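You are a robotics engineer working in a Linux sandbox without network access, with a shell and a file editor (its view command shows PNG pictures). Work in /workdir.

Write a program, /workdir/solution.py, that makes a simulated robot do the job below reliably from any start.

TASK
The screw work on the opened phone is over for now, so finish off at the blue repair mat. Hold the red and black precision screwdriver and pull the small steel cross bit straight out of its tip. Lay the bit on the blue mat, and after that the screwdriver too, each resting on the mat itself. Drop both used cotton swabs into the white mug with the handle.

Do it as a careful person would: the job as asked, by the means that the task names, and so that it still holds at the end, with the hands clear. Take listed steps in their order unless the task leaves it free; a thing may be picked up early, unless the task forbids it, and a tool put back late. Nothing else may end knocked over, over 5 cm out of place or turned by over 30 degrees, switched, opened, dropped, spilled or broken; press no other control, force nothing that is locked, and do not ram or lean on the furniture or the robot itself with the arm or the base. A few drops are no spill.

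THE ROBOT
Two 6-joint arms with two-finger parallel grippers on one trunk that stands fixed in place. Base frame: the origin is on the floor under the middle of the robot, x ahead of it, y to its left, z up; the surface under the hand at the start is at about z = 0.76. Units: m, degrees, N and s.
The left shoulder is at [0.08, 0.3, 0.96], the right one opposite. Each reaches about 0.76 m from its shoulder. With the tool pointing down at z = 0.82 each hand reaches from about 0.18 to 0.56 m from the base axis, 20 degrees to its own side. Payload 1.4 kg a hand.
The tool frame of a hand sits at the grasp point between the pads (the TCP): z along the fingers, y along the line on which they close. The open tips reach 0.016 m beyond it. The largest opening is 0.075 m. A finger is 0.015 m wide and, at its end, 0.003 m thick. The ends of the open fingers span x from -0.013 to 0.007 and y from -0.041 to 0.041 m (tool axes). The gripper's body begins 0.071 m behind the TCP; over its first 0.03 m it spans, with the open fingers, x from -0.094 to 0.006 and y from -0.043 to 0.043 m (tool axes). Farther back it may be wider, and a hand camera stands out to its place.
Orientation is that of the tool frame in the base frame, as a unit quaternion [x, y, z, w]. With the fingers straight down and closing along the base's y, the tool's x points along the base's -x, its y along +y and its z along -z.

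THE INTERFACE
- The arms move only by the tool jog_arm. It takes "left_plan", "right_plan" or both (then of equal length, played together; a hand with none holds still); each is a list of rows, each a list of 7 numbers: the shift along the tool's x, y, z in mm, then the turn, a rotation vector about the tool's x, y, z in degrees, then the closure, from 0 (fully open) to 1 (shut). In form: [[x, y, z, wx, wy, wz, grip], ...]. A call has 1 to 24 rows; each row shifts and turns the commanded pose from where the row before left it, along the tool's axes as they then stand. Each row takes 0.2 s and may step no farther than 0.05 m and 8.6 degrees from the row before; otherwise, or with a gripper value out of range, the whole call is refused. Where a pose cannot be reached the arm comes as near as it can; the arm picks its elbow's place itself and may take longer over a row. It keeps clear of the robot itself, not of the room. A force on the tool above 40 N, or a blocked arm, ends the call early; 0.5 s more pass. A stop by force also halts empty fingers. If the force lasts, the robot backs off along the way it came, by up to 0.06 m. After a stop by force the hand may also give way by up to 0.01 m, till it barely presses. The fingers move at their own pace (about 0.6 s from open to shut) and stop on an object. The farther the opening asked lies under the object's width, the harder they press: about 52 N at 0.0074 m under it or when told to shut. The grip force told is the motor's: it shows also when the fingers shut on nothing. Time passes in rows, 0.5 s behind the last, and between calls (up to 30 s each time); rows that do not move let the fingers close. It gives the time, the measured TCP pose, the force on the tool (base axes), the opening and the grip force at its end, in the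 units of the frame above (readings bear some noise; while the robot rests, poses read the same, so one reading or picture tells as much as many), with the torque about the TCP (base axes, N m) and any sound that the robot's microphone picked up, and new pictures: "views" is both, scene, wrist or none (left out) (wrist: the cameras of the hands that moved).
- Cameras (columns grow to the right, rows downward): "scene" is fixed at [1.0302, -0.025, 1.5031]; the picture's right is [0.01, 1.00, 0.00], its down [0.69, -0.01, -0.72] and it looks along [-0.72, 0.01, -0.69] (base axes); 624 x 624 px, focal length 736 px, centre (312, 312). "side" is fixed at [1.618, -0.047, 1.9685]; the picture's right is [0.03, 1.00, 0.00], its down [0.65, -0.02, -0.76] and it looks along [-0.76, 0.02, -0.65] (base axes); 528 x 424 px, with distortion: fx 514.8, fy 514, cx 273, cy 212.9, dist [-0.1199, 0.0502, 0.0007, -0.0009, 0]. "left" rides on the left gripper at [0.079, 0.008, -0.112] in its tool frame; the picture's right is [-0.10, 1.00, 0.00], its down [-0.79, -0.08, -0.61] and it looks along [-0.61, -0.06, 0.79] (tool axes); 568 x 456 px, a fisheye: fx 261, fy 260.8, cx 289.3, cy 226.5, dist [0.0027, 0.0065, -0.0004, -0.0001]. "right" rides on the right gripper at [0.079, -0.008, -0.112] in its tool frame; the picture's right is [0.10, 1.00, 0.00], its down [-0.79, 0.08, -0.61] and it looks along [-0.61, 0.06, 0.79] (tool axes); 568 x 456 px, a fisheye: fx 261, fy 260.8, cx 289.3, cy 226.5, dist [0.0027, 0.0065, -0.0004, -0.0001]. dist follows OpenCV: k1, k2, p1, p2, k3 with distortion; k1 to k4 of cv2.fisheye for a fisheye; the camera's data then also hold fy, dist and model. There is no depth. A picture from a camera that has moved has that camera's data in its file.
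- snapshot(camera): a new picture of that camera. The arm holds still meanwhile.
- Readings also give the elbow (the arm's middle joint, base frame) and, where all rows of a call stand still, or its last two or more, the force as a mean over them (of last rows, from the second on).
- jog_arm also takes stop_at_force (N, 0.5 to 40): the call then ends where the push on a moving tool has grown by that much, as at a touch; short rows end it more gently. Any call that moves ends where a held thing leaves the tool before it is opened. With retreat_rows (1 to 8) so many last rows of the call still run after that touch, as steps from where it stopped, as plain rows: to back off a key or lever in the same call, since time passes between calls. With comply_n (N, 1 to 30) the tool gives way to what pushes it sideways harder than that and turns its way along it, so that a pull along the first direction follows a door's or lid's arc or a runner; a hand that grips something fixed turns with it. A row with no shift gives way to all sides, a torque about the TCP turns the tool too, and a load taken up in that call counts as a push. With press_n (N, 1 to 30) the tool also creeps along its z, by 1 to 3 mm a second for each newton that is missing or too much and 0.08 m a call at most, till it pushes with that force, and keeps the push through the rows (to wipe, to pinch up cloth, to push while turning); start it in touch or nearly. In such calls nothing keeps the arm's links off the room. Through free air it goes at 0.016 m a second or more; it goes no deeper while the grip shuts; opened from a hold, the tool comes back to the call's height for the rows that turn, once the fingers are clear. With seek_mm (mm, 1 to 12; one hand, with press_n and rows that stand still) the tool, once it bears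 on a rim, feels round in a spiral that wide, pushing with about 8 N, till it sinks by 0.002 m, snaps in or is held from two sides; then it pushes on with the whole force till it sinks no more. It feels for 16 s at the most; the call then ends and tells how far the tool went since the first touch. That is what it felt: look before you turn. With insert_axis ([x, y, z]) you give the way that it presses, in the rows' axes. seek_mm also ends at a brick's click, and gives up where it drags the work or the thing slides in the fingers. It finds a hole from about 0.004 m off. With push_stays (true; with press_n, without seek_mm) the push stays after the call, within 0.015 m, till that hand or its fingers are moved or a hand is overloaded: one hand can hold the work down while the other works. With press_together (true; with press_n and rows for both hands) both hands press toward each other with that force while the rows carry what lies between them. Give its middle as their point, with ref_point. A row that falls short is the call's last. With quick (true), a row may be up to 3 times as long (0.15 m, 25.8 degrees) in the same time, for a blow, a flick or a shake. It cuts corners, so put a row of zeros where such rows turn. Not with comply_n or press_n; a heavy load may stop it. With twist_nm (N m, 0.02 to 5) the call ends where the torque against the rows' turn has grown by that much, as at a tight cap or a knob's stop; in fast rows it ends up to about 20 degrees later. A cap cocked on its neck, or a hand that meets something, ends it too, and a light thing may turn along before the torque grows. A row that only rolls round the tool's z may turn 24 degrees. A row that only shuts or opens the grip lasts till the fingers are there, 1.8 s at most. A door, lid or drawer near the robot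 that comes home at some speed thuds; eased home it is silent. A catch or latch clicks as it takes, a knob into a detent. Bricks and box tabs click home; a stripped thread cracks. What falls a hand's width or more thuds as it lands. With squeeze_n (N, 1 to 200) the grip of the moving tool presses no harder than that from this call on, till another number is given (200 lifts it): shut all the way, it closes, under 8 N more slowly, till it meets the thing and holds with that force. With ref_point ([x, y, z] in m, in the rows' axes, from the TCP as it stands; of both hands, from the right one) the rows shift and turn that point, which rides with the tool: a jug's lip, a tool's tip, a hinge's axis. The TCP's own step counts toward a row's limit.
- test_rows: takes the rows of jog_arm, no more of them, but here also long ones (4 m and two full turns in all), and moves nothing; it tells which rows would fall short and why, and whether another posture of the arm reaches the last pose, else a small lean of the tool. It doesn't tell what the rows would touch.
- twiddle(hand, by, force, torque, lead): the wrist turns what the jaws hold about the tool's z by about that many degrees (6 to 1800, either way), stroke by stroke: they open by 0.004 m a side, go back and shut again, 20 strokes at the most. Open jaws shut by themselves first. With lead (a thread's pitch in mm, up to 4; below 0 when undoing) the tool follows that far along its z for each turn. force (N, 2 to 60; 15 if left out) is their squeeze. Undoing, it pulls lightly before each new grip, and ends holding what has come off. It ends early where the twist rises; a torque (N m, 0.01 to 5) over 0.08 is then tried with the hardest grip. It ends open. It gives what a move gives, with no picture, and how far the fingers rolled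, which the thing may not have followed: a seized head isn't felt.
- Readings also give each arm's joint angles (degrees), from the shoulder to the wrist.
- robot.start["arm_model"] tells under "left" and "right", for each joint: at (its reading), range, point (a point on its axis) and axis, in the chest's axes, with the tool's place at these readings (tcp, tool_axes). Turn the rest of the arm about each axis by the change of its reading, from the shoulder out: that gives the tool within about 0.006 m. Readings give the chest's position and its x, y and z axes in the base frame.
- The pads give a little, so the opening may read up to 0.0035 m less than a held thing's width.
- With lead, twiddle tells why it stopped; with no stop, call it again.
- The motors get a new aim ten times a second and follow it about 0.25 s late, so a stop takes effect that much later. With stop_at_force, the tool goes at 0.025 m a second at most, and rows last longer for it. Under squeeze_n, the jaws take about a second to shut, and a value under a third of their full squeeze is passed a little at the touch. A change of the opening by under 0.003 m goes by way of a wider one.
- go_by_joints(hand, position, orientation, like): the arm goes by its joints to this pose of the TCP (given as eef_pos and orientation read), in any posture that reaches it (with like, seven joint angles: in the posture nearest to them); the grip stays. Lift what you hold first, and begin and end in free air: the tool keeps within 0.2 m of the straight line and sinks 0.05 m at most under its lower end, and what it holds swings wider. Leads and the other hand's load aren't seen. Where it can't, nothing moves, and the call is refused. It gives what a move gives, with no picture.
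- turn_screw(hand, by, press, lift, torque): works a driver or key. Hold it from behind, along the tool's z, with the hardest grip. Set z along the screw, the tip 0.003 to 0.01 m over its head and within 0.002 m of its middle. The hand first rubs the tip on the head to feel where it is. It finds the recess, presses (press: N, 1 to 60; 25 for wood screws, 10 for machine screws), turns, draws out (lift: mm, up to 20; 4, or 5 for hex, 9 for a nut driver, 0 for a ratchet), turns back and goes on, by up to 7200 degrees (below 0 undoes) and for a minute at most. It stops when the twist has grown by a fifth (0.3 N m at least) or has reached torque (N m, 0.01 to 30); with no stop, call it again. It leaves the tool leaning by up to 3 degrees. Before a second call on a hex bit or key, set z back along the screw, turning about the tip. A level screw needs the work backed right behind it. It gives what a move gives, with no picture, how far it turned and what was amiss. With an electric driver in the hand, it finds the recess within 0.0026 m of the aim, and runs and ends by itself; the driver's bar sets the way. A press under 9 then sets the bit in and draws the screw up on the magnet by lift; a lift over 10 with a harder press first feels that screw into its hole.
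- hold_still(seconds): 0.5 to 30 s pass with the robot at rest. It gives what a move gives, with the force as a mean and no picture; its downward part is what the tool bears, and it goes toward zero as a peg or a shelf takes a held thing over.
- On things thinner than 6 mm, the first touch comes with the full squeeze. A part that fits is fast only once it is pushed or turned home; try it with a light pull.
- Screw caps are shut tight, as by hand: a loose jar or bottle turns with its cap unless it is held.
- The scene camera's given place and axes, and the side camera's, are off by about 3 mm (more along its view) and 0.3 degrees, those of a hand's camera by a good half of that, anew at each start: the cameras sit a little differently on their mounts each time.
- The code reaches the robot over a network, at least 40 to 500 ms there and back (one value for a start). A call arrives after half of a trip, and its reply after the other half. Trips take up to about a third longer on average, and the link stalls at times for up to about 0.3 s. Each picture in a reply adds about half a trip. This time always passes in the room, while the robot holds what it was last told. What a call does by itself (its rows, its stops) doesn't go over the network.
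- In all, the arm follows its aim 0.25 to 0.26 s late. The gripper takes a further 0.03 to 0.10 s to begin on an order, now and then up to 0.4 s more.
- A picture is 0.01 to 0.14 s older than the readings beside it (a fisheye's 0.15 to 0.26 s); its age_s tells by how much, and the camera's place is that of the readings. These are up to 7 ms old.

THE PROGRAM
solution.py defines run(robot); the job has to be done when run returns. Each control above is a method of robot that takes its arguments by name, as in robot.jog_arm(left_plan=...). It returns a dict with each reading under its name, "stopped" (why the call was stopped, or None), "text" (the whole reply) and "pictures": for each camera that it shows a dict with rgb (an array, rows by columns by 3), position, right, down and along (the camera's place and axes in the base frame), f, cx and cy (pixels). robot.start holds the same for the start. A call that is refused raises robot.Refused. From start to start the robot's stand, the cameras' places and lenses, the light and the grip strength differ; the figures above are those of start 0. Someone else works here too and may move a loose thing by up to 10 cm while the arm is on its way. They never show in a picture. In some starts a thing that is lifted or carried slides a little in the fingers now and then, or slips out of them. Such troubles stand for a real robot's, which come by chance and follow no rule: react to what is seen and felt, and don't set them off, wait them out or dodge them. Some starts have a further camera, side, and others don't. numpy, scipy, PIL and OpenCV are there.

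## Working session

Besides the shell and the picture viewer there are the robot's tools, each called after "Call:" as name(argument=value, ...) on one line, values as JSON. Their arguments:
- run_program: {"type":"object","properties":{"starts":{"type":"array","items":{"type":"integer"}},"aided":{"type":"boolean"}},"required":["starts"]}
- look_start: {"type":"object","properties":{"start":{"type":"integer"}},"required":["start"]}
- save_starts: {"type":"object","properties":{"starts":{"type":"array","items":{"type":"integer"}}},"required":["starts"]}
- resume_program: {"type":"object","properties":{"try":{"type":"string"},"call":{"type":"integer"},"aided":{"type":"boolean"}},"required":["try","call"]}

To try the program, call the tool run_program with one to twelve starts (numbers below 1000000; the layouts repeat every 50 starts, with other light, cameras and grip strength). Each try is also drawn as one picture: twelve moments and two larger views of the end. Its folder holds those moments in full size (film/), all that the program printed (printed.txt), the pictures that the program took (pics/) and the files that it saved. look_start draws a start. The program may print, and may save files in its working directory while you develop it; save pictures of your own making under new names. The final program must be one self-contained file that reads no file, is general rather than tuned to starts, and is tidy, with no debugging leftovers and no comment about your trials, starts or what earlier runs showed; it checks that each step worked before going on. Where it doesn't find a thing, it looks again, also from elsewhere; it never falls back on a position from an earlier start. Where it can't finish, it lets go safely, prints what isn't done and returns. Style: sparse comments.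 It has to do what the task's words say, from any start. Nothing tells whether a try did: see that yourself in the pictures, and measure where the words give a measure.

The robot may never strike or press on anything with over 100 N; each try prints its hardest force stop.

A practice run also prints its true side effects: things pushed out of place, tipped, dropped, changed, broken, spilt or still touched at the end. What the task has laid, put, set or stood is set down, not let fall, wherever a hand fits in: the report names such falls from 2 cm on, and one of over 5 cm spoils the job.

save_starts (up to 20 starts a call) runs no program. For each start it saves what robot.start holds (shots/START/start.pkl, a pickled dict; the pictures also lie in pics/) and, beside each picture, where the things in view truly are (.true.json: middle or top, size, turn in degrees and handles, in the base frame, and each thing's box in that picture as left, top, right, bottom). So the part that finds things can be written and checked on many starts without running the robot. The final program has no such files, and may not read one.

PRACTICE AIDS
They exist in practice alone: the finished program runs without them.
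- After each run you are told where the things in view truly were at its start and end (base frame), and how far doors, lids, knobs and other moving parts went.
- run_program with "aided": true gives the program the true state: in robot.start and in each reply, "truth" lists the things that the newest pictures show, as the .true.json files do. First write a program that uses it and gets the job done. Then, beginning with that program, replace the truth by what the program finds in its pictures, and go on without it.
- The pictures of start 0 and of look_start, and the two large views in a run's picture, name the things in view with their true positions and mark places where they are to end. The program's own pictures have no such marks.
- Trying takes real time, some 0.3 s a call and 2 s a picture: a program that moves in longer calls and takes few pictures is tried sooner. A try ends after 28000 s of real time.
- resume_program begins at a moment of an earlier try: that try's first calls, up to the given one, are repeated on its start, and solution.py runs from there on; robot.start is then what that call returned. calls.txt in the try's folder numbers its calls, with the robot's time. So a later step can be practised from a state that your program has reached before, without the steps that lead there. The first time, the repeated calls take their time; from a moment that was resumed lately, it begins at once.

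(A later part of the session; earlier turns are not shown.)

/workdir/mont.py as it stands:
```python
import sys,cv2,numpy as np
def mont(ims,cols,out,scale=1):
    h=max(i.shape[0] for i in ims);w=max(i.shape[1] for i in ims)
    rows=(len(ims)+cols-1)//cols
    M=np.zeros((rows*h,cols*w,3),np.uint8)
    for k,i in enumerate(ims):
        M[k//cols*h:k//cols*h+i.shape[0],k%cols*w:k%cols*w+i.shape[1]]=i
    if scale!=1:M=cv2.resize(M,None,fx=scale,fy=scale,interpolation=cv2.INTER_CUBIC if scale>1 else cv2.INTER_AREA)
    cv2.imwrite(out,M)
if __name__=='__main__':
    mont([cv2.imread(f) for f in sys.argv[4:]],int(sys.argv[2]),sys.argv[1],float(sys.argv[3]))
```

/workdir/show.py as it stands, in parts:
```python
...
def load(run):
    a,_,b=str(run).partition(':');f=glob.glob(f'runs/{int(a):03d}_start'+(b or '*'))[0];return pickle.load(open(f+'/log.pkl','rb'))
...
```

```bash
cd /workdir && sed -n 1,330p src/c_job.py
```

```text
# ---------------------------------------------------------------- the job

THIN_RADIUS = 2.3 * MM
STICK_RADIUS = 1.2 * MM
SWAB_COUNT = 2
SWAB_LENGTH = 75 * MM
HEAD_INSET = 8 * MM
OVER_RIM = 95 * MM
BIT_LENGTH = 28 * MM
BIT_GRIP_Z = 9.5 * MM
PRESS = 5.5 * MM

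# Fingers, body, motor, camera and wrist of a hand, as boxes in mm along the tool's axes.
HAND_BOXES = (((-12, 6), (-12, 12), (-20, 16)), ((-50, 6), (-55, 55), (-100, -60)),
              ((-94, -50), (-35, 35), (-100, -70)), ((40, 88), (-16, 16), (-122, -102)),
              ((-40, 40), (-40, 40), (-200, -120)))
HAND_POINTS = np.array([point for box in HAND_BOXES
                        for point in product(*(np.linspace(*span, 3) for span in box))]) * MM


def fingertips(tcp, axes, openings):
    """Points along the ends of both fingers at each of these openings."""
    spread = np.outer([-1, 1], np.array(openings) / 2 + 1.5 * MM).ravel()
    return tcp + np.array(list(product(np.linspace(TIP_BACK, TIP_FRONT, 5), spread, [TIP_Z]))) @ axes.T


def vantage(rod, tcp, axes):
    """The TCP moved along a rod as far as it takes for the fingers not to hide it."""
    ahead = -np.sign(rod.axis @ axes[:, 0]) * level(bearing(rod.axis))
    return tcp + ahead * max(0, (rod.centre - tcp) @ ahead + (5 + 30 * abs(rod.axis @ axes[:, 1])) * MM)


def levelling_pitch(held):
    """The hand's pitch at which the rod that it holds lies level."""
    return np.arctan(-held.axis[2] / held.axis[0])


class Job:
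    def __init__(self, robot):
        self.robot = robot
        readings = dict(robot.start)
        self.arms = self.left, self.right = [Arm(robot, name, readings) for name in ("left", "right")]
        self.fixed = {name: View(picture) for name, picture in robot.start["pictures"].items()
                      if name in ("scene", "side")}
        self.mat = self.room = self.mug = self.bit = None
        self.held = {}
        self.bit_allowance = 0.0
        self.swabs_to_go, self.swab_slipped = SWAB_COUNT, False
        self.swab_routes, self.tried_grips = [], []

    # Looking

    def picture(self, camera):
        return View(self.robot.snapshot(camera=camera)["pictures"][camera])

    def look(self, arm):
        return arm.locate(self.picture(arm.name), self.mat)

    def look_from_afar(self):
        for name, last in self.fixed.items():
            view = self.fixed[name] = self.picture(name)
            if last.registered:
                view.place, view.axes, view.registered = last.place, last.axes, True
            elif self.mat:
                self.mat.register(view, self.mat.middle, 0.015, 0.02)
        return list(self.fixed.values())

    def hover(self, arm, ahead, aside, height, pitch=15):
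        """Hold a hand over the mat, ahead of its middle and to the arm's own side."""
        tcp = self.mat.middle + [ahead, aside * arm.side, height]
        for lean in range(pitch, 76, 15):
            axes = tool_axes(bearing(tcp - arm.shoulder), lean * DEG)
            if arm.chain.strain(tcp, axes) < 8 and self.gap_to_mug(tcp, axes) > 40 * MM:
                arm.travel(tcp, axes)
                return

    def lookouts(self, arm, places):
        for place in places:
            self.hover(arm, *place)
            yield self.look(arm)

    def stand_aside(self, arm):
        self.hover(arm, -0.05, 0.21, 0.18)

    def search_for_mug(self, views):
        return find_mug(views, self.mat, self.mat.middle + [0.25, 0, 0], 0.3)

    def survey(self):
        pictures = self.robot.start["pictures"]
        views = list(self.fixed.values()) + [View(pictures[arm.name]) for arm in self.arms]
        self.mat = Mat.find(views[:1])
        if self.mat:
            for arm, view in zip(self.arms, views[-2:]):
                arm.locate(view, self.mat)
        for arm in self.arms:
            arm.move(*arm.rest, roughly=True)
        views = self.look_from_afar()
        if not self.mat:
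            views += [self.picture(arm.name) for arm in self.arms]
            self.mat = next(filter(None, (Mat.find(views[k:] + views[:k]) for k in range(len(views)))), None)
            if not self.mat:
                raise Unseen("the mat")
            views = self.look_from_afar()
        for arm, places in ((self.left, [(0, 0.13, 0.17), (-0.02, 0.135, 0.07)]),
                            (self.right, [(-0.04, 0.13, 0.09)])):
            arm.closure = 0.55
            views += self.lookouts(arm, places)
        self.room = Room(self.mat, [view for view in views if view.registered])
        self.mug = self.search_for_mug(views)

    # Choosing poses

    def gap_to_mug(self, tcp, axes):
        if self.mug is None:
            return np.inf
        offsets = tcp + HAND_POINTS @ axes.T - self.mug
        beside = np.hypot(offsets[:, 0], offsets[:, 1]) - MUG_RADIUS
        return beside[offsets[:, 2] < 12 * MM].min(initial=np.inf)

    def lowered(self, point, axes, in_hand, openings, widen=2 * MM):
        """The TCP that brings a point of the hand to this one, as far as the fingertips allow."""
        tcp = point - axes @ in_hand
        tips = fingertips(tcp, axes, openings)
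        return tcp + UP * max(0, (self.mat.height(tips, widen) - tips[:, 2]).max())

    def choose(self, arm, options):
        """The cheapest of these (cost, tcp, axes, ...) that is in reach and clear of the mug."""
        gaps = [self.gap_to_mug(*option[1:3]) for option in options]
        costs = [option[0] + 2 * max(0, 45 - gap / MM) for option, gap in zip(options, gaps)]
        best, lowest = None, np.inf
        for k in np.argsort(costs)[:500]:
            if costs[k] < lowest and gaps[k] > 8 * MM:
                cost = costs[k] + 2 * arm.chain.strain(*options[k][1:3])
                if cost < lowest:
                    best, lowest = options[k][1:], cost
        if best is None:
            raise Trouble(f"the {arm.name} hand has no clear way there")
        return best

    # Taking and laying

    def take(self, arm, rod, plan, track, force, thickness):
        """Close in on a lying rod, following it in the hand's camera, and grip it."""
        views = []
        for height in (56 * MM, 24 * MM):
            for _ in range(3):
                tcp, axes, opening = plan(arm, rod)
                arm.closure = 1 - opening / FULL_OPENING
                arm.travel(vantage(rod, tcp, axes) + height * UP, axes)
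                views.append(self.look(arm))
                before, rod = rod, track(views, rod)
                if rod is None:
                    self.tried_grips.append(tcp)
                    raise Trouble("it is no longer where it was seen")
                if norm(rod.centre - before.centre) < 15 * MM and rod.axis @ before.axis > 0.97:
                    break
                del views[:-1]
        tcp, axes, opening = plan(arm, rod)
        if norm(rotvec(axes @ arm.pose()[1].T)) > 8 * DEG or norm((tcp - arm.pose()[0])[:2]) > 8 * MM:
            arm.travel(tcp + height * UP, axes)
        arm.closure = 1 - opening / FULL_OPENING
        arm.move(tcp + 9 * MM * UP, axes, step=7 * MM)
        arm.settle(tcp + 9 * MM * UP, (3, 1.3, 2.5))
        arm.move(tcp, axes, step=4 * MM, touching=True)
        self.tried_grips.append(tcp)
        arm.shut(force)
        if not thickness[0] < arm.opening < thickness[1]:
            arm.open(opening)
            raise Trouble("the fingers did not get it alone")
        held = rod.into(*arm.pose())
        self.held[arm] = Rod(held.centre * [1, 0, 1], unit(held.axis * [1, 0, 1]), rod.length)
        return rod

    def plan_handle_grip(self, arm, screwdriver):
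        options, opening = [], 32 * MM
        for way, pitch, roll, skew in product((1, -1), (-10, 0, 15, 30), (-8, 0, 8), (-12, -6, 0, 6, 12)):
            axes = tool_axes(bearing(-way * screwdriver.axis) + skew * DEG, pitch * DEG, roll * DEG)
            tcp = self.lowered(screwdriver.at(-15 * MM), axes, [0, 0, 7.5 * MM], [opening]) + 0.5 * MM * UP
            options.append((40 * (way < 0) + abs(pitch) + 2 * abs(roll) + abs(skew), tcp, axes, opening))
        return self.choose(arm, options)

    def plan_swab_grip(self, arm, swab):
        """Upright fingers on a cotton head are best: the thin stick can be pinched out from them."""
        end = min(swab.length / 2, SWAB_LENGTH - swab.length / 2)
        heads = [end - HEAD_INSET] + [HEAD_INSET - end] * int(swab.length > SWAB_LENGTH - 8 * MM)
        stick = [shift for shift in np.arange(-16, 17, 8) * MM if abs(shift) < max(end - 15 * MM, MM)]
        options = []
        for way, pitch, skew, shift in product((1, -1), (0, 5, 12, 20, 30, 40), range(-30, 31, 15), heads + stick):
            axes = tool_axes(bearing(way * swab.axis) + skew * DEG, pitch * DEG)
            opening = (14 + abs(skew) / 4) * MM
            on_pad = np.clip(pitch / 3 - 2 * way * np.sign(shift), -2, 3) * MM
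            grip = at_height(swab.at(shift), DESK_Z - 5 * MM), axes, [on_pad, 0, TIP_Z]
            tcp = self.lowered(*grip, np.linspace(0, opening, 4))
            astride_ridge = self.lowered(*grip, [opening], -MM)[2] < tcp[2] - MM
            top = swab.at(shift)[2] + (THIN_RADIUS if shift in heads else STICK_RADIUS)
            bite = top - (tcp + axes @ [TIP_FRONT, 0, TIP_Z])[2]
            room = self.room.at(fingertips(tcp, axes, [opening + 5 * MM]))[0].min()
            tcp = tcp - PRESS * UP * (not astride_ridge)
            cost = (pitch + abs(skew) + 50 * (shift in stick) + 70 * astride_ridge
                    + 12 * max(0, 3 - bite / MM) ** 2 + 8 * max(0, 5 - room / MM)
                    + sum(30 * (norm(tcp - tried) < 8 * MM) for tried in self.tried_grips))
            options.append((cost, tcp, axes, opening))
        return self.choose(arm, options)

    def track_screwdriver(self, views, screwdriver):
        found = find_screwdriver(views[-1:], screwdriver.centre, 0.14)
        if found is None or len(views) == 1 or norm(found.centre - screwdriver.centre) > 6 * MM:
            return found
        return fit_screwdriver(views, found, np.eye(3), np.full(3, 4 * MM), np.full(3, 4 * DEG))[0]

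    def track_thin(self, views, rod):
        trace = trace_rod(views[-1], rod)
        if trace is None or trace.whiteness < 0.15:
            return None
        shift = (rod.centre - trace.rod.centre) @ trace.rod.axis * (trace.rod.length < rod.length - 6 * MM)
        length = max(trace.rod.length, min(rod.length, SWAB_LENGTH))
        return self.settled(Rod(trace.rod.at(shift), trace.rod.axis, length), views[-1])

    def settled(self, rod, view):
        """A thin rod moved along the line of sight to the height at which it rests."""
        along = np.linspace(-0.45, 0.45, 30) * rod.length
        on_stick = (rod.length > 60 * MM) & (abs(along) < 22 * MM)
        ground = self.mat.height(rod.at(along)) + np.where(on_stick, STICK_RADIUS, THIN_RADIUS)
        slopes = np.linspace(-0.12, 0.12, 25)
        heights = (ground - np.outer(slopes, along)).max(1) + 1e-4 * abs(slopes)
        ends = rod.at(along[[0, -1]]) - view.place
        levels = heights.min() + slopes[heights.argmin()] * along[[0, -1]]
        ends = view.place + ends * ((levels - view.place[2]) / ends[:, 2])[:, None]
        return Rod(ends.mean(0), unit(ends[1] - ends[0]), rod.length)

    def lay(self, arm, span, radius, least, leans=(0,), avoid=()):
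        """Set the held rod down on a free part of the mat; span is its extent from its centre."""
        held = self.held[arm]
        now = held.out_of(*arm.pose())
        spots = self.room.spots(least)
        options = []
        for heading, lean in product(np.arange(-105, 106, 7.5), leans):
            axes = tool_axes(heading * DEG, levelling_pitch(held) + lean * DEG)
            axis = axes @ held.axis
            points = spots[:, None] + np.outer(np.linspace(*span, 27), axis)
            things, ridges = (distance.min(1) for distance in self.room.at(points))
            costs = (0.08 * np.linalg.norm(spots - now.centre, axis=1) - np.minimum(things, least + 12 * MM)
                     - 0.7 * np.minimum(ridges, 12 * MM)) / MM + 4 * (1 - axis @ now.axis)
            for box in avoid:
                costs += 10 * self.mat.inside(points, [box], -4 * MM).any(1)
            for k in sorted(np.flatnonzero(things > least), key=costs.__getitem__)[:12]:
                centre = at_height(spots[k], self.mat.height(points[k]).max() + radius)
                tcp = self.lowered(centre, axes, held.centre, [2 * radius])
                options.append((costs[k] + lean / 3, tcp, axes))
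        tcp, axes = self.choose(arm, options)
        arm.move(tcp + 22 * MM * UP, axes, step=0.02, roughly=True)
        self.look(arm)
        arm.move(tcp + 6 * MM * UP, axes, step=8 * MM)
        arm.settle(tcp + 6 * MM * UP, (4, 3, 2))
        arm.move(tcp - MM * UP, axes, step=3.5 * MM, touching=True)
        laid = held.out_of(*arm.pose())
        arm.open(arm.opening + 4 * MM)
        arm.open(arm.opening + 5 * MM)
        arm.rise(tcp[2] + 15 * MM, step=5 * MM)
        arm.rise(tcp[2] + 55 * MM)
        return laid

    # The steps

    def take_screwdriver(self):
        arm = self.right
        places = [(-0.07, 0.22, 0.15), (0, 0.08, 0.17), (0.04, 0.3, 0.17, 30), (-0.1, 0.1, 0.13)]
        for view in chain([self.look(arm)], self.lookouts(arm, places)):
            screwdriver = find_screwdriver([view, *self.look_from_afar()], arm.shoulder + [0.3, 0.13, 0], 0.3, 0.3)
            if screwdriver:
                break
        else:
            raise Unseen("the screwdriver")
        self.take(arm, screwdriver, self.plan_handle_grip, self.track_screwdriver, 45, (10 * MM, 19 * MM))
        tcp = arm.pose()[0]
        inward = unit((self.mat.middle - tcp) * [1, 1, 0])
        arm.move(tcp + 9 * MM * UP, step=5 * MM)
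        arm.move(tcp + 24 * MM * UP + 40 * MM * inward, step=0.015, roughly=True)

    def pulling_axes(self, axis):
        """The left hand's axes for taking hold of a bit that points this way."""
        outward = -axis * np.sign(self.held[self.right].axis[0])
        tilt = rot(unit(np.cross(outward, UP)) * np.arcsin(outward[2]))
        return tilt @ tool_axes(bearing(outward), 15 * DEG, -45 * DEG)

    def pulling_pose(self, screwdriver):
        axes = self.pulling_axes(screwdriver.axis)
        beyond = (13.3 if screwdriver.axis @ axes[:, 0] > 0 else 10) * MM + self.bit_allowance
        return screwdriver.at(CHUCK_END + beyond) - BIT_GRIP_Z * axes[:, 2], axes

    def offer_screwdriver(self):
        """Hold the screwdriver low over a free part of the mat, where the left hand reaches its bit."""
        held, spots, options = self.held[self.right], self.room.spots(15 * MM), []
        for heading in np.arange(-60, 31, 15):
            axes = tool_axes(heading * DEG, levelling_pitch(held), 40 * DEG)
            axis = axes @ held.axis
            things = self.room.at(spots[:, None] + np.outer([-0.04, -0.02, 0, 0.015, 0.03, 0.045], axis))[0]
            costs = (0.06 * abs(spots[:, 1] + 0.03) + 0.02 * spots[:, 0]
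                     - np.minimum(things.min(1), 28 * MM)) / MM + 0.1 * abs(heading + 15)
            options += [(costs[k], at_height(spots[k], FLOOR_Z + 34 * MM), axes) for k in np.argsort(costs)[:40]]
        for _, chuck, axes in sorted(options, key=lambda option: option[0]):
            tcp = chuck - axes @ held.at(CHUCK_END)
            grip = self.pulling_pose(held.out_of(tcp, axes))
            if all(arm.chain.strain(point, frame) < 7 and self.gap_to_mug(point, frame) > 40 * MM
                   for arm, (point, frame) in ((self.right, (tcp, axes)), (self.left, grip))):
                self.right.move(tcp, axes, step=0.02)
                return
        raise Trouble("there is no free place where both hands can meet")

    def see_held_screwdriver(self):
        views = [self.look(arm) for arm in self.arms]
        pose = self.right.pose()
        screwdriver = find_held_screwdriver(views, self.held[self.right], *pose)
        if not self.right.holding or screwdriver is None:
            raise Trouble("the screwdriver is not in the hand as it should be")
        self.held[self.right] = screwdriver.into(*pose)
        return screwdriver, chuck_is_empty(views, screwdriver)

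    def pull_bit(self):
        left = self.left
        if not self.right.holding:
            self.take_screwdriver()
        self.offer_screwdriver()
        self.look(self.right)
        tcp, axes = self.pulling_pose(self.held[self.right].out_of(*self.right.pose()))
        left.closure = 1 - 22 * MM / FULL_OPENING
        left.travel(tcp - 55 * MM * axes[:, 2], axes)
        for back in (18 * MM, 0):
```

```bash
cd /workdir && sed -n 330,800p src/c_job.py
```

```text
        for back in (18 * MM, 0):
            tcp, axes = self.pulling_pose(self.see_held_screwdriver()[0])
            left.move(tcp - back * axes[:, 2], axes, step=8 * MM)
            left.settle(tcp - back * axes[:, 2], (1, 1, 2))
        screwdriver, empty = self.see_held_screwdriver()
        bit = Rod(screwdriver.at(BIT_END - BIT_LENGTH / 2), screwdriver.axis, BIT_LENGTH)
        if not empty:
            left.settle(self.pulling_pose(screwdriver)[0], (0.8, 0.7, 1.5))
            left.shut(45)
            if not left.holding or left.opening > 5 * MM:
                self.bit_allowance += 2 * MM if left.holding else -1.5 * MM
                left.open(22 * MM)
                raise Trouble("the fingers missed the bit")
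            self.held[left] = bit.into(*left.pose())
            self.draw_bit_out(bit.axis)
        self.bit = bit._replace(centre=bit.at(30 * MM))

    def draw_bit_out(self, axis):
        left = self.left
        for stroke in (34 * MM, 12 * MM, 12 * MM):
            with suppress(Trouble):
                left.move(left.pose()[0] + stroke * axis, step=4 * MM, touching=True)
            screwdriver, empty = self.see_held_screwdriver()
            tcp, axes = left.pose()
            gap = (tcp + BIT_GRIP_Z * axes[:, 2] - screwdriver.at(CHUCK_END)) @ axis
            if empty or left.holding and gap > BIT_LENGTH + 11 * MM:
                return
            if left.opening < 2.2 * MM:
                break
        left.open(22 * MM)
        raise Trouble("the bit stayed in the screwdriver")

    def find_bit(self):
        """The bit, as the nearest small thing that lies where the mat was bare."""
        offset = self.bit.centre - self.mat.middle
        places = [(offset[0] + 0.02, offset[1] + 0.03, 0.09), (offset[0] + 0.07, offset[1], 0.15, 30)]
        for view in chain([self.look(self.left)], self.lookouts(self.left, places)):
            traces = [trace for trace in find_rods(view, at_height(self.bit.centre, FLOOR_Z + THIN_RADIUS), 0.15)
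                      if 16 * MM < trace.rod.length < 40 * MM and trace.whiteness > 0.12
                      and trace.plain_ground > 0.7 and self.room.at(trace.rod.centre)[0] > 3 * MM]
            if traces:
                return min((trace.rod for trace in traces), key=lambda rod: norm(rod.centre - self.bit.centre))
        raise Unseen("a bit on the bare mat")

    def lay_bit(self):
        left, right = self.left, self.right
        tcp = right.pose()[0]
        short = 0.1 - (self.bit.centre[1] - tcp[1])
        if short > 10 * MM:
            right.move(tcp - [0, short, 0], step=0.015)
        if left.holding:
            self.bit = self.lay(left, (-BIT_LENGTH / 2, BIT_LENGTH / 2), THIN_RADIUS, 10 * MM,
                                leans=(0, 10), avoid=[MAT_SCREW_GRID])
        self.bit = self.find_bit()
        self.room.occupy(self.bit)

    def lay_screwdriver(self):
        self.hover(self.left, -0.02, 0.135, 0.09)
        if not self.right.holding:
            self.take_screwdriver()
        self.see_held_screwdriver()
        for swab in self.swabs_in(self.look_from_afar()[0]):
            self.room.occupy(swab)
        laid = self.lay(self.right, (CAP_END + 4 * MM, CHUCK_END - 4 * MM), HANDLE_RADIUS, 12 * MM)
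        found = find_screwdriver([self.look(self.right)], laid.centre, 0.12)
        if found is None:
            raise Trouble("the screwdriver is not where it was laid")
        if self.room.at(found.at(np.linspace(CAP_END, CHUCK_END, 40)))[0].min() < 5 * MM:
            raise Trouble("the screwdriver does not lie on the mat alone")

    def swabs_in(self, view, shortest=44 * MM):
        """The swabs in a picture, each with its axis toward the freer end."""
        swabs = []
        for trace in find_rods(view, at_height(self.mat.middle + [0.07, 0, 0], FLOOR_Z + THIN_RADIUS), 0.3):
            rod = trace.rod
            astray = min((route.distance(rod.centre) for route in self.swab_routes), default=np.inf)
            if rod.length > 44 * MM:
                possible = astray < 0.13 or self.mat.inside(rod.centre, [MAT_OUTLINE])
            else:
                possible = astray < 0.05 and not (self.bit and self.bit.distance(rod.centre) < 15 * MM)
            if possible and shortest < rod.length < 100 * MM and looks_like_swab(trace, astray < 0.05):
                beyond = rod.at(np.outer([-1, 1], rod.length / 2 + np.arange(4, 15) * MM))
                rear, front = abs(blueness(view.colours(beyond))).mean(1)
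                swabs.append(self.settled(rod._replace(axis=-rod.axis) if rear > front else rod, view))
        return swabs

    def find_swab(self):
        """The swab that lies most in the open, if any is left."""
        self.stand_aside(self.right)
        places = [(0.02, 0.11, 0.13), (0.12, 0.06, 0.17, 30), (0.03, 0, 0.1), (0.2, 0.15, 0.17, 45),
                  (0.1, -0.06, 0.17, 30)]
        views, swabs, in_doubt = [], [], self.swabs_to_go or self.swab_slipped
        for view in self.lookouts(self.left, places if in_doubt else places[:2]):
            views.append(view)
            swabs = self.swabs_in(view) or self.swabs_in(self.look_from_afar()[0])
            if swabs:
                break
        if not swabs and in_doubt:
            swabs = [piece for view in views for piece in self.swabs_in(view, 26 * MM)]
        return max(swabs, key=lambda swab: swab.length, default=None)

    def take_swab(self, swab):
        try:
            arm = self.left
            self.plan_swab_grip(arm, swab)
        except Trouble:
            arm = self.right
            self.stand_aside(self.left)
        goal = swab.centre if self.mug is None else at_height(self.mug, FLOOR_Z)
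        self.swab_routes.append(Rod((swab.centre + goal) / 2, unit(goal - swab.centre), norm(goal - swab.centre)))
        swab = self.take(arm, swab, self.plan_swab_grip, self.track_thin, 20, (0.35 * MM, 5.5 * MM))
        self.room.vacate(swab)
        (tcp, axes), hidden = arm.pose(), max(0, SWAB_LENGTH - swab.length)
        held = self.held[arm]
        self.held[arm] = Rod(held.at(-hidden / 2), held.axis, SWAB_LENGTH)
        if hidden > 8 * MM and self.gap_to_mug(tcp + 0.08 * swab.axis, axes) > 30 * MM:
            # Draw a covered end out at a slope, so that what lies on it slides off and stays.
            pivot, tilt = swab.at(swab.length / 2 - SWAB_LENGTH), rot(np.cross(swab.axis, UP) * 32 * DEG)
            tcp = pivot + tilt @ (tcp - pivot) + 4 * MM * swab.axis
            arm.move(tcp, tilt @ axes, step=4 * MM, touching=True, roughly=True)
            tcp = tcp + (hidden + 5 * MM) * swab.axis
            arm.move(tcp, step=8 * MM, touching=True, roughly=True)
        arm.move(tcp + 30 * MM * UP, step=0.01, roughly=True)
        return arm

    def see_mug(self, arm):
        """Look for the mug anew, and tell how far it is from where it was last seen."""
        views, last = [self.look(arm), *self.look_from_afar()], self.mug
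        found = None if last is None else find_mug(views, self.mat, last, 0.13)
        if found is None:
            found = self.search_for_mug(views)
        if found is None:
            raise Unseen("the mug")
        self.mug = found
        return np.inf if last is None else norm(found - last)

    def over_mug(self, arm, height, pitches):
        """A pose with the held swab over the mug's middle and the fingertips this far above its rim."""
        options = []
        for rank, pitch in enumerate(pitches):
            axes = tool_axes(bearing(self.mug - arm.shoulder), pitch)
            offset = at_height(axes @ self.held[arm].centre, TIP_Z * axes[2, 2])
            options.append((100 * rank, self.mug + height * UP - offset, axes))
        return self.choose(arm, options)

    def drop_swab(self, arm):
        if self.mug is None:
            self.hover(arm, 0.08, 0.05, 0.19, 45)
            self.see_mug(arm)
        steep = np.minimum(levelling_pitch(self.held[arm]) + np.array([78, 70, 60, 50]) * DEG, 90 * DEG)
        offset, heading = (arm.pose()[0] - self.mug) * [1, 1, 0], bearing(self.mug - arm.shoulder)
        if norm(offset) < 0.14:
            offset = 0.14 * unit(offset - MUG_RADIUS * level(heading))
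        arm.move(self.mug + offset + OVER_RIM * UP, tool_axes(heading, 45 * DEG), roughly=True)
        self.see_mug(arm)
        for _ in range(4):
            arm.move(*self.over_mug(arm, OVER_RIM, steep))
            arm.move(*self.over_mug(arm, 26 * MM, steep), step=0.012)
            if self.see_mug(arm) < 12 * MM:
                arm.open(16 * MM)
                return
            arm.rise(self.mug[2] + OVER_RIM)
        raise Trouble("the mug is not seen twice in the same place")

    def drop_swabs(self):
        for _ in range(SWAB_COUNT + 2):
            arm = next((arm for arm in self.arms if arm.holding), None)
            if arm is None:
                swab = self.find_swab()
                if swab is None and self.swabs_to_go:
                    raise Unseen("a swab")
                if swab is None:
                    return
                self.swabs_to_go = max(self.swabs_to_go, 1)
                arm = self.take_swab(swab)
            try:
                self.drop_swab(arm)
            except Trouble:
                self.swab_slipped = True
                raise
            finally:
                if self.mug is not None and norm((arm.pose()[0] - self.mug)[:2]) < MUG_RADIUS:
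                    self.swabs_to_go -= not arm.holding
                    arm.rise(self.mug[2] + OVER_RIM)
        raise Trouble("a swab is still outside the mug")

    # Running the steps

    def back_off(self):
        """Take empty hands up and out of each other's way."""
        for arm in self.arms:
            if not arm.holding:
                with suppress(Trouble):
                    arm.open(max(arm.opening, 20 * MM))
                    tcp, axes = arm.pose()
                    if tcp[2] < CRUISE_Z - 10 * MM:
                        arm.move(tcp + 20 * MM * (UP - axes[:, 2]), step=0.01, roughly=True)
                    if arm is self.left and self.bit is None:
                        self.hover(arm, -0.02, 0.135, 0.09)

    def let_go(self):
        """Set down whatever a hand still holds."""
        for arm in self.arms:
            if arm.holding:
                half = max(self.held[arm].length / 2, -CAP_END * (arm.opening > 8 * MM))
                self.lay(arm, (-half, half), max(arm.opening / 2, THIN_RADIUS), 5 * MM)

    def attempt(self, step, tries):
        searches = 0
        for _ in range(tries):
            try:
                step()
                return True
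            except (Trouble, ValueError) as trouble:
                print(f"{step.__name__}: {trouble}")
                searches += isinstance(trouble, Unseen)
            if self.mat:
                self.back_off()
            if searches == 3:
                break
        return False

    def withdraw(self):
        for arm in self.arms:
            with suppress(Trouble):
                arm.travel(*arm.rest)


def run(robot):
    job = Job(robot)
    done = dict.fromkeys(["pull the bit", "lay the bit", "lay the screwdriver", "drop both swabs"], False)
    if job.attempt(job.survey, 1):
        done["pull the bit"] = job.attempt(job.pull_bit, 8)
        if done["pull the bit"]:
            done["lay the bit"] = job.attempt(job.lay_bit, 4)
        done["lay the screwdriver"] = job.attempt(job.lay_screwdriver, 6)
        job.attempt(job.let_go, 3)
        if not any(arm.holding for arm in job.arms):
            done["drop both swabs"] = job.attempt(job.drop_swabs, 10)
            job.attempt(job.let_go, 3)
    job.withdraw()
    undone = [step for step, worked in done.items() if not worked]
    print("Not done: " + ", ".join(undone) if undone else "The job is done.")
```

```bash
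cd /workdir && ls runs | tail -20; ls runs/027_start101; tail -40 runs/027_start101/printed.txt; cat dev/logwrap.py; cat tmp/mugset.py; cat tmp/v8.py
```

```text
022_start107
023_start108
023_start109
023_start110
023_start111
023_start112
023_start113
024_start114
024_start115
024_start116
024_start117
024_start118
024_start119
025_start117
026_start119
027_start101
027_start120
027_start122
027_start123
027_start124
calls.txt
dbg.txt
film
film.png
log.pkl
pics
printed.txt
solution.py
pull_bit: the right hand has no clear way there
pull_bit: the right hand has no clear way there
pull_bit: the right hand has no clear way there
pull_bit: the right hand has no clear way there
pull_bit: the right hand has no clear way there
pull_bit: the right hand has no clear way there
pull_bit: the right hand has no clear way there
pull_bit: the right hand has no clear way there
lay_screwdriver: the right hand has no clear way there
lay_screwdriver: the right hand has no clear way there
lay_screwdriver: the right hand has no clear way there
lay_screwdriver: the right hand has no clear way there
lay_screwdriver: the right hand has no clear way there
lay_screwdriver: the right hand has no clear way there
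drop_swabs: stopped in row 9 (left hand): the held thing left the tool; the commanded pose is now the measured one
drop_swabs: row 1 steps farther than a row can; nothing moved
drop_swabs: row 1 steps farther than a row can; nothing moved
drop_swabs: row 1 steps farther than a row can; nothing moved
drop_swabs: row 1 steps farther than a row can; nothing moved
drop_swabs: row 1 steps farther than a row can; nothing moved
drop_swabs: row 1 steps farther than a row can; nothing moved
drop_swabs: row 1 steps farther than a row can; nothing moved
drop_swabs: row 1 steps farther than a row can; nothing moved
drop_swabs: row 1 steps farther than a row can; nothing moved
let_go: row 1 steps farther than a row can; nothing moved
let_go: row 1 steps farther than a row can; nothing moved
let_go: row 1 steps farther than a row can; nothing moved
Not done: pull the bit, lay the bit, lay the screwdriver, drop both swabs


import pickle as _pk, time as _tm, traceback as _tb
np.set_printoptions(precision=1, suppress=True, linewidth=200)
class _Log:
    def __init__(s, robot):
        s._r = robot; s.start = robot.start; s.Refused = robot.Refused; s.log = [('start', {}, dict(robot.start))]
    def __getattr__(s, n):
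        def f(**k):
            r = getattr(s._r, n)(**k); s.log.append((n, k, r))
            for line in r['text'].split('\n'):
                if any(w in line for w in ('heard','short','stopped')): dbg('NOTE', line[:160])
            return r
        return f
_L = _J = None
_out = []
def _f(x):
    if isinstance(x, Rod): return 'Rod(%s h%.0f s%.0f L%.0f)' % (_f(x.centre), bearing(x.axis)/DEG, np.arcsin(x.axis[2])/DEG, x.length/MM)
    if isinstance(x, np.ndarray) and x.shape == (3,):
        if x[2] > .5 and _J.mat: x = x - at_height(_J.mat.middle, DESK_Z)
        return '(%.1f %.1f %.1f)' % tuple(x/MM)
    if isinstance(x, tuple): return ' '.join(map(_f, x))
    if isinstance(x, float): return '%.4g' % x
    if isinstance(x, Arm): return x.name
    return str(x)
def dbg(*a):
    _out.append(f'[{len(_L.log)-1}] ' + ' '.join(_f(x) for x in a))
def keep(name, obj):
    _kept.append((len(_L.log)-1, name, obj))
_kept = []
def _wrap(cls, name, after, before=lambda *a, **k: None):
    old = getattr(cls, name)
    def new(*a, **k):
        b = before(*a, **k)
        try: r = old(*a, **k)
        except Exception as e:
            if not getattr(e, 'told', 0): dbg('FAIL', name, str(e)[:90]); e.told = 1
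            raise
        after(r, b, *a, **k); return r
    new.__name__ = name; setattr(cls, name, new)
def _lk(v, before, self, *a):
    after = self.pose(); keep('view', (self.name, v.place, v.axes, after, self.opening, v.registered))
    dbg('look', self, 'ok' if v.registered else 'UNREG', 'jump', after[0]-before[0], round(norm(rotvec(after[1]@before[1].T))/DEG, 1), 'mount', self.mount-self.given_mount, len(self.fingertips))
_wrap(Arm, 'locate', _lk, lambda s, *a: s.pose())
_wrap(Arm, 'settle', lambda r, b, s, tcp, *a: dbg('settle', s, b[1], '->', (tcp-s.pose()[0])@s.pose()[1], len(_L.log)-b[0]), lambda s, tcp, *a: (len(_L.log), (tcp-s.pose()[0])@s.pose()[1]))
_wrap(Arm, 'move', lambda r, b, s, tcp, *a, **k: dbg('move', s, tcp, 'err', s.pose()[0]-tcp, 'F%.0f' % norm(s.readings[s.name+'_contact_force']), 'q', (s.joints()/DEG).round().astype(int), 't', s.readings['clock']))
_wrap(Arm, 'shut', lambda r, b, s, *a: dbg('SHUT', s, s.opening, s.readings[s.name+'_grip_force']))
for _n in 'draw_bit_out track_screwdriver track_thin see_held_screwdriver find_bit find_swab lay take_screwdriver offer_screwdriver pull_bit lay_bit lay_screwdriver take_swab drop_swab drop_swabs'.split():
    _wrap(Job, _n, lambda r, b, *a, n=_n, **k: dbg(n.upper(), r))
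_wrap(Job, 'take', lambda r, b, s, arm, *a: dbg('TAKE', r, 'held', s.held[arm]))
_wrap(Job, 'see_mug', lambda r, b, s, *a: dbg('MUG', s.mug, r))
_wrap(Job, 'survey', lambda r, b, s, *a: dbg('SURVEY', s.mat.middle.round(4).tolist(), s.mat.yaw/DEG, 'mug', s.mug))
_wrap(Job, '__init__', lambda r, b, s, *a: globals().update(_J=s))
_run = run
def run(robot):
    global _L
    _L = _Log(robot); t = _tm.process_time()
    try:
        _run(_L)
    except Exception:
        print(_tb.format_exc()[-1200:])
    finally:
        dbg('CPU', _tm.process_time()-t)
        open('dbg.txt', 'w').write('\n'.join(_out)+'\n')
        _pk.dump((_L.log, _kept), open('log.pkl', 'wb'))
import sys;sys.path[:0]=['.']
from show import *
import re,os
def build():
    D={}
    for d in sorted(glob.glob('runs/02[2347]_*')+glob.glob('runs/01[015]_*')):
        run='%d:%s'%(int(d[5:8]),d.split('start')[1])
        txt=open(d+'/dbg.txt').read()
        log,kept=load(run);K={c:o for c,n,o in kept if n=='view'}
        m=re.search(r'\[(\d+)\] SURVEY \[(.*?)\] (\S+)',txt);mat=Mat(np.array(eval(m[2])),float(m[3])*DEG);n=int(m[1])
        V=[]
        for c,nm,o in kept[:2]:
            v=View(log[0][2]['pictures'][o[0]]);v.place,v.axes=o[1:3];V.append(('0'+o[0],v))
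        mug=[int(x) for x in re.findall(r'\[(\d+)\] MUG',txt)][:1]
        fin=[int(x) for x in re.findall(r'\[(\d+)\] move left \(120.0 60.0',txt)][-1:]
        for i in list(range(1,n+1))+[j-k for j in mug for k in (1,2)]+[j+1 for j in fin]:
            for c,p in log[i][2].get('pictures',{}).items():
                v=View(p)
                if c in('scene','side'):
                    if i>n: continue
                    mat.register(v,mat.middle,.015,.02)
                else: v.place,v.axes=K[i][1:3]
                V.append((c if i<=n else 'fin' if i-1 in fin else 'aloft',v))
        for _,v in V: v.rgb=v.rgb.round().astype(np.uint8)
        D[run]=(mat,V)
    pickle.dump(D,open('tmp/mugset.pkl','wb'))
def get():
    D=pickle.load(open('tmp/mugset.pkl','rb'))
    for run,(mat,V) in D.items():
        for _,v in V: v.rgb=v.rgb.astype(np.float32)
        yield run,mat,V
        for _,v in V: v.rgb=None
if __name__=='__main__': build()
import sys;sys.path[:0]=['.','tmp']
from mugset import *
import solution as S
for run,mat,V in get():
    feet=Plan(at_height(mat.middle+[.25,0,0],DESK_Z),(.3,.3),7*MM).points.reshape(-1,3);feet=feet[~mat.inside(feet,MAT_POCKETS[:1])]
    d=np.linalg.norm((feet-mat.middle-[.238,-.006,0])[:,:2],axis=1)
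    sc={k+str(i):S.mug_likeness(v,feet) for i,(k,v) in enumerate(V)}
    tot=sum(s**1.5 for k,s in sc.items() if k[:2] not in('si','fi','al'))
    print('%-7s'%run,' '.join('%s %2d/%2d'%(k[:2],100*s[d<.015].max(),100*s[d>.06].max()) for k,s in sc.items()),'| %.2f/%.2f'%(tot[d<.015].max(),tot[d>.06].max()))
```

```bash
cd /workdir && cat lib.py; cat show.py; cat dev/t_moved.py; cat dev/slip.py; cat dev/t_swab.py
```

```text
import sys;sys.path[:0]=['.']
from show import *
exec(open('src/b_see.py').read())
import json,time
np.set_printoptions(precision=1,suppress=True,linewidth=200)
def shot(k):
    st=pickle.load(open(f'shots/{k}/start.pkl','rb'));V={c:View(p) for c,p in st['pictures'].items()}
    mat=Mat.find([V['scene']])
    for c in ('scene','side'): mat.register(V[c],mat.middle,0.015,0.02)
    return st,V,mat
def shots():
    S=pickle.load(open('tmp/shots.pkl','rb'))
    for k in list(S):
        V,mat=S.pop(k)
        for v in V.values(): v.rgb=v.rgb.astype(np.float32)
        yield k,V,mat
import sys,pickle,glob;sys.path[:0]=['src','.']
from a_core import *
from mont import mont
def load(run):
    a,_,b=str(run).partition(':');f=glob.glob(f'runs/{int(a):03d}_start'+(b or '*'))[0];return pickle.load(open(f+'/log.pkl','rb'))
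if __name__=='__main__':
    log,kept=load(sys.argv[1]);ims=[]
    crop=[int(x) for x in sys.argv[5].split(',')] if len(sys.argv)>5 else None
    for i in sys.argv[2].split(','):
        for k,p in log[int(i)][2]['pictures'].items():
            im=p['rgb'][...,::-1].copy()
            if crop:im=im[crop[1]:crop[3],crop[0]:crop[2]].copy()
            cv2.putText(im,i+k[0],(2,12),0,.4,(0,255,0));ims.append(im)
    mont(ims,int(sys.argv[3]),'tmp/a.png',float(sys.argv[4]))
def views(run):
    """registered hand views and fixed views of a run with the truth known at that call"""
    log,kept=load(run);K={c:o for c,n,o in kept if n=='view'}
    v0=View(log[0][2]['pictures']['scene']);mat=Mat.find([v0]);truth={};out=[]
    for i,(n,k,r) in enumerate(log):
        seen={}
        for t in r.get('truth',[]): seen.setdefault(t['name'],[]).append(t)
        truth={**truth,**seen}
        for cam,p in r.get('pictures',{}).items():
            v=View(p)
            if cam in('scene','side'): mat.register(v,mat.middle,0.015,0.02)
            elif i in K: v.place,v.axes,v.registered=K[i][1],K[i][2],K[i][5];v.pose=K[i][3];v.opening=K[i][4]
            else: continue
            out.append((i,cam,v,truth))
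    off=at_height(mat.middle-truth['silicone repair mat'][0]['centre'],0) if truth else None
    return mat,off,out

_run0 = _run
def _run(robot):
    job = Job(robot); job.survey(); arm = job.right
    m = job.mat.middle
    k = int(np.argmin([norm(m[:2] - p) for p in ((.418, .028), (.468, .078), (.368, .028), (.368, .078), (.418, .078))]))
    stages = [[(-90, -165, 140)], [(-20, -145, 180)], [(-20, -145, 10)], [(105, -120, 160), (105, -110, 235)], [(-30, -145, 180), (105, -110, 270)]][k]
    for x, y, h in stages:
        job.attempt(job.take_screwdriver, 3); held = job.held[arm]
        axes = tool_axes(h * DEG + np.pi * (held.axis[0] > 0), levelling_pitch(held))
        tcp = job.lowered(at_height(m + [x * MM, y * MM, 0], RIDGE_Z + 8 * MM), axes, held.centre, [0.016])
        arm.move(tcp + 0.03 * UP, axes, roughly=True); arm.move(tcp, axes, step=0.005, roughly=True); arm.open(0.024); arm.rise(0.84, 0.01)
    job.withdraw(); dbg('SCENARIO', k)
    st = dict(robot.start); st.update(robot.hold_still(seconds=0.5))
    st['pictures'] = {c: robot.snapshot(camera=c)['pictures'][c] for c in ('scene', 'left', 'right')}
    robot.start = st
    if k != 1: Job.drop_swabs = lambda self: None
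    _run0(robot)

_rng = np.random.default_rng()
_slip = dict(left=0, rows=None, which=lambda arm: True, span=(4, 60))
_play = Arm.play
def _slipping_play(self, poses, **options):
    if options.get('squeeze_n'):
        _play(self, poses, **options)
        if self.holding and _slip['left'] > 0 and _slip['which'](self):
            _slip['rows'], _slip['arm'] = int(_rng.integers(*_slip['span'])), self
        return
    if _slip['rows'] is None or _slip['arm'] is not self or not self.holding:
        return _play(self, poses, **options)
    k = _slip['rows']
    if k >= len(poses):
        _slip['rows'] -= len(poses)
        return _play(self, poses, **options)
    _slip['rows'] = None; _slip['left'] -= 1
    width, rows, last = self.opening, [], self.command
    if k > 18:
        _play(self, poses[:18]); poses, k, last = poses[18:], k - 18, self.command
    poses = list(poses[:k + 3]); poses += [poses[-1]] * (k + 6 - len(poses))
    for i, (tcp, axes) in enumerate(poses):
        row = np.r_[(tcp - last[0]) @ last[1] / MM, rotvec(last[1].T @ axes) / DEG]
        rows.append([*map(float, row), 1.0 if i < k else float(1 - (width + 0.009) / FULL_OPENING)]); last = tcp, axes
    self.readings.update(self.robot.jog_arm(**{self.name + '_plan': rows})); self.command = last
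    self.closure = rows[-1][-1]
    dbg('TESTSLIP', self, self.pose()[0])
    raise Trouble('~')
Arm.play = _slipping_play

def _run(robot):
    global _rng
    _rng = np.random.default_rng(int(robot.start['pictures']['scene']['rgb'].sum()))
    job = Job(robot); job.fixed.pop('side', None)
    job.survey(); _slip.update(left=4, span=(6, 40))
    job.mug = job.mug + 0.1 * level(_rng.uniform(0, 6.28))
    print(job.attempt(job.drop_swabs, 14), job.swabs_to_go)
    job.withdraw()
```

```bash
cd /workdir; tail -45 runs/027_start101/dbg.txt | cut -c1-220; python3 - <<'E'
import sys;sys.path[:0]=['.']
from show import *
log,kept=load('27:101')
for i,(n,k,r) in enumerate(log):
    t=r.get('text','')
    if 'short' in t or 'reach' in t: print(i,n,'|',[l for l in t.split('\n') if 'short' in l or 'reach' in l or 'commanded' in l], r['stopped'])
print(log[-1][2]['text'])
print(log[-1][2].keys())
E
```

```text
[149] FAIL move stopped in row 9 (left hand): the held thing left the tool; the commanded pose is now the 
[151] move left (-20.0 135.0 181.6) err (-0.1 0.9 4.2) F2 q [13 21 86 55 90 -2] t 193.1
[152] move left (-20.0 135.0 96.0) err (-3.8 1.7 0.8) F4 q [ 13  25 101  36  90  -2] t 195.5
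[154] move right (-50.0 -210.0 186.0) err (0.4 -0.1 -0.4) F5 q [26 23 84 56 92  4] t 198
[155] move left (-23.6 136.7 136.0) err (-1.3 1.0 1.3) F7 q [13 22 95 45 90 -2] t 199.9
[156] move left (20.0 110.0 136.0) err (-1.6 0.9 -0.4) F6 q [15 32 80 49 90 -1] t 201.9
[157] look left ok jump (0.0 1.0 -0.9) 0.1 mount (0.1 -1.4 -0.4) 5
[157] FIND_SWAB Rod((14.5 62.4 5.0) h-34 s0 L51)
[158] move left (27.6 53.6 134.7) err (-1.0 1.0 -0.1) F5 q [ 23  51  49  72  89 -14] t 205.4
[159] move left (27.6 53.6 69.6) err (-2.0 0.5 3.5) F7 q [ 23  52  62  58  89 -13] t 207.6
[160] look left ok jump (-0.0 -0.0 0.4) 0.3 mount (-0.0 -1.5 -0.2) 7
[160] TRACK_THIN Rod((14.1 62.6 5.0) h-34 s0 L52)
[161] move left (27.6 53.6 37.6) err (-2.2 1.5 1.5) F2 q [ 23  53  67  52  89 -13] t 209.7
[162] look left ok jump (0.3 0.4 1.2) 0.3 mount (-0.0 -1.5 -0.2) 7
[162] TRACK_THIN Rod((14.4 62.3 5.0) h-34 s0 L53)
[163] move left (28.4 52.9 22.6) err (-2.2 0.8 -0.7) F9 q [ 23  55  67  49  89 -13] t 211.9
[163] settle left (-2.3 0.5 -0.6) -> (-2.3 0.5 -0.6) 0
[164] move left (28.4 52.9 13.6) err (-3.9 1.7 4.9) F6 q [ 23  55  68  48  89 -13] t 213.9
[165] SHUT left 0.0035 22.9
[165] TAKE Rod((14.4 62.3 5.0) h-34 s0 L53) held Rod((15.5 0.0 12.5) h180 s5 L53)
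[166] move left (15.4 60.8 50.0) err (-3.1 1.2 1.2) F3 q [ 20  27 117  -2  81 -14] t 219
[167] move left (37.9 45.8 50.0) err (-4.2 2.4 -2.7) F3 q [ 20  32 109   1  81 -14] t 221.2
[168] move left (37.9 45.8 80.0) err (-1.0 1.3 1.5) F4 q [ 20  28 105   8  81 -14] t 223.4
[168] TAKE_SWAB left
[169] move left (36.8 47.0 190.0) err (-2.0 0.5 -0.4) F4 q [ 17  16 101  19  70 -23] t 225.6
[170] look left ok jump (-0.7 -1.7 1.1) 0.3 mount (-0.0 -1.5 -0.2) 7
[171] MUG (-53.0 -367.0 95.0) 0.1521
[172] NOTE left hand out of reach, approached as far as the arm can: row 10 (row 10: the arm would meet the other arm; short by 0.015 m and 2.0 degrees)
[172] move left (-57.2 -360.1 192.0) err (51.3 178.0 -8.4) F16 q [ 47  26 104 -20  92  -6] t 228.5
[172] FAIL move row 1 steps farther than a row can; nothing moved
[173] FAIL move row 1 steps farther than a row can; nothing moved
[174] FAIL move row 1 steps farther than a row can; nothing moved
[175] FAIL move row 1 steps farther than a row can; nothing moved
[176] FAIL move row 1 steps farther than a row can; nothing moved
[177] FAIL move row 1 steps farther than a row can; nothing moved
[178] FAIL move row 1 steps farther than a row can; nothing moved
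[179] FAIL move row 1 steps farther than a row can; nothing moved
[180] FAIL move row 1 steps farther than a row can; nothing moved
[181] FAIL move row 1 steps farther than a row can; nothing moved
[182] FAIL move row 1 steps farther than a row can; nothing moved
[183] FAIL move row 1 steps farther than a row can; nothing moved
[184] FAIL move row 1 steps farther than a row can; nothing moved
[185] move right (-48.3 -243.2 246.3) err (1.9 -19.2 -8.0) F4 q [22 24 70 74 99  3] t 244.6
[186] move right (-78.9 -375.9 246.3) err (0.5 -1.5 -2.2) F2 q [ 1 20 75 82 94  5] t 247.3
[186] CPU 20.43
172 jog_arm | ['left hand out of reach, approached as far as the arm can: row 10 (row 10: the arm would meet the other arm; short by 0.015 m and 2.0 degrees)'] None
clock: 247.3
left_eef_pos: [0.4346, -0.1437, 0.9758]
left_orientation: [0.382, 0.707, -0.227, 0.551]
left_contact_force: [-2.6, 2.4, 1.2]
left_wrist_torque: [-0.08, -0.04, 0.08]
left_opening: 0.0035
left_grip_force: 23.4
left_joint angles: [50.1, 26.1, 0.0, 103.4, -22.6, 89.3, -6.2]
left_elbow: [0.147, 0.1951, 1.197]
right_eef_pos: [0.3912, -0.3011, 1.0034]
right_orientation: [0.037, 0.998, -0.037, 0.03]
right_contact_force: [-1.9, 0.0, 0.3]
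right_wrist_torque: [-0.03, 0.0, -0.01]
right_opening: 0.0343
right_grip_force: 0.0
right_joint angles: [1.3, 20.4, 0.0, 74.7, 81.7, 94.4, 5.4]
right_elbow: [0.1721, -0.297, 1.207]
right joints allow a turn about the tool's z of: [110.0, -130.0]
chest position: [0.0, -0.0, 0.96]
chest axes: [[1.0, 0.0, 0.0], [0.0, 1.0, 0.0], [0.0, 0.0, 1.0]]
dict_keys(['stopped', 'text', 'clock', 'left_eef_pos', 'left_orientation', 'left_contact_force', 'left_wrist_torque', 'left_opening', 'left_grip_force', 'left_joint angles', 'left_elbow', 'right_eef_pos', 'right_orientation', 'right_contact_force', 'right_wrist_torque', 'right_opening', 'right_grip_force', 'right_joint angles', 'right_elbow', "right joints allow a turn about the tool's z of", 'chest position', 'chest axes', 'truth', 'pictures'])
```

```bash
cd /workdir && python3 - <<'E'
import sys;sys.path[:0]=['.']
from show import *
log,kept=load('27:101')
print(log[172][2]['text'][:700]); print(np.array(log[172][1]['left_plan']).round(1))
for i in (171,172,173,174): print(log[i][2]['clock'],log[i][2]['left_eef_pos'], log[i][1])if i!=172 else print(log[i][2]['clock'],log[i][2]['left_eef_pos'])
E
grep -h "NOTE" runs/*/dbg.txt | grep -v heard | sed 's/^\[[0-9]*\] //' | cut -c1-150 | sed 's/[0-9.]\+/N/g' | sort | uniq -c | sort -rn | head -20; grep -l "out of reach" runs/*/dbg.txt
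```

```text
clock: 228.5
left_eef_pos: [0.4555, -0.1106, 0.9603]
left_orientation: [0.359, 0.739, -0.189, 0.538]
left_contact_force: [-2.8, 15.6, 0.9]
left_wrist_torque: [-1.04, -0.08, -0.44]
left_opening: 0.0035
left_grip_force: 23.5
left_joint angles: [47.0, 25.8, 0.0, 104.4, -19.7, 91.7, -5.9]
left_elbow: [0.152, 0.201, 1.1979]
left hand out of reach, approached as far as the arm can: row 10 (row 10: the arm would meet the other arm; short by 0.015 m and 2.0 degrees)
right_eef_pos: [0.4226, -0.1601, 0.945]
right_orientation: [-0.163, 0.978, -0.02, 0.13]
right_contact_force: [3.1, -8.6, 2.0]
right_wrist_torque: [1.14, -0.03, -0.18]
right_opening: 0.0343
right_grip_force: 0.0
right_joint angles: [23.2,
[[ -4.7 -16.9   4.7   0.1  -1.1   0.5   1. ]
 [-12.6 -25.6  11.   -0.1  -2.3   1.3   1. ]
 [ -1.4 -26.4  20.2   0.5  -0.8   0.7   1. ]
 [-12.5 -25.   11.9   0.1  -2.6   1.    1. ]
 [-12.3 -24.7  12.5   0.2  -2.7   0.8   1. ]
 [-16.7 -23.4  13.    0.3  -3.3   0.7   1. ]
 [-11.4 -24.1  13.8   0.5  -2.9   0.4   1. ]
 [-10.8 -23.8  14.6   0.6  -2.9   0.2   1. ]
 [-10.  -23.4  15.3   0.8  -3.   -0.    1. ]
 [ -9.1 -23.1  16.1   0.9  -3.   -0.2   1. ]
 [ -8.  -22.8  16.9   1.   -3.1  -0.5   1. ]
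 [ -6.8 -22.4  17.7   1.1  -3.1  -0.7   1. ]
 [ -5.5 -22.1  18.5   1.3  -3.1  -0.9   1. ]
 [ -4.1 -21.7  19.2   1.4  -3.1  -1.2   1. ]
 [ -1.   -8.5   8.    0.6  -1.2  -0.5   1. ]
 [ -0.2  -2.1   2.    0.1  -0.3  -0.1   1. ]
 [  0.    0.    0.    0.    0.    0.    1. ]
 [-13.    4.2  -0.3   0.   -0.5   0.9   1. ]]
     15 NOTE stopped in row N (left hand): the held thing left the tool; the commanded pose is now the measured one
      9 NOTE stopped in row N (right hand): the held thing left the tool; the commanded pose is now the measured one
      3 NOTE stopped in row N (left hand): the force on the tool passed its limit at N N (the readings are from after the stop); the commanded pose is now th
      2 NOTE N stopped in row N (right hand): the held thing left the tool; the commanded pose is now the measured one
      1 NOTE left hand out of reach, approached as far as the arm can: row N (row N: the arm would meet the other arm; short by N m and N degrees)
      1 NOTE N stopped in row N (right hand): the force on the tool passed its limit at N N (the readings are from after the stop); the commanded pose is no
runs/027_start101/dbg.txtTraceback (most recent call last):
  File "<stdin>", line 5, in <module>
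KeyError: 'clock'
```

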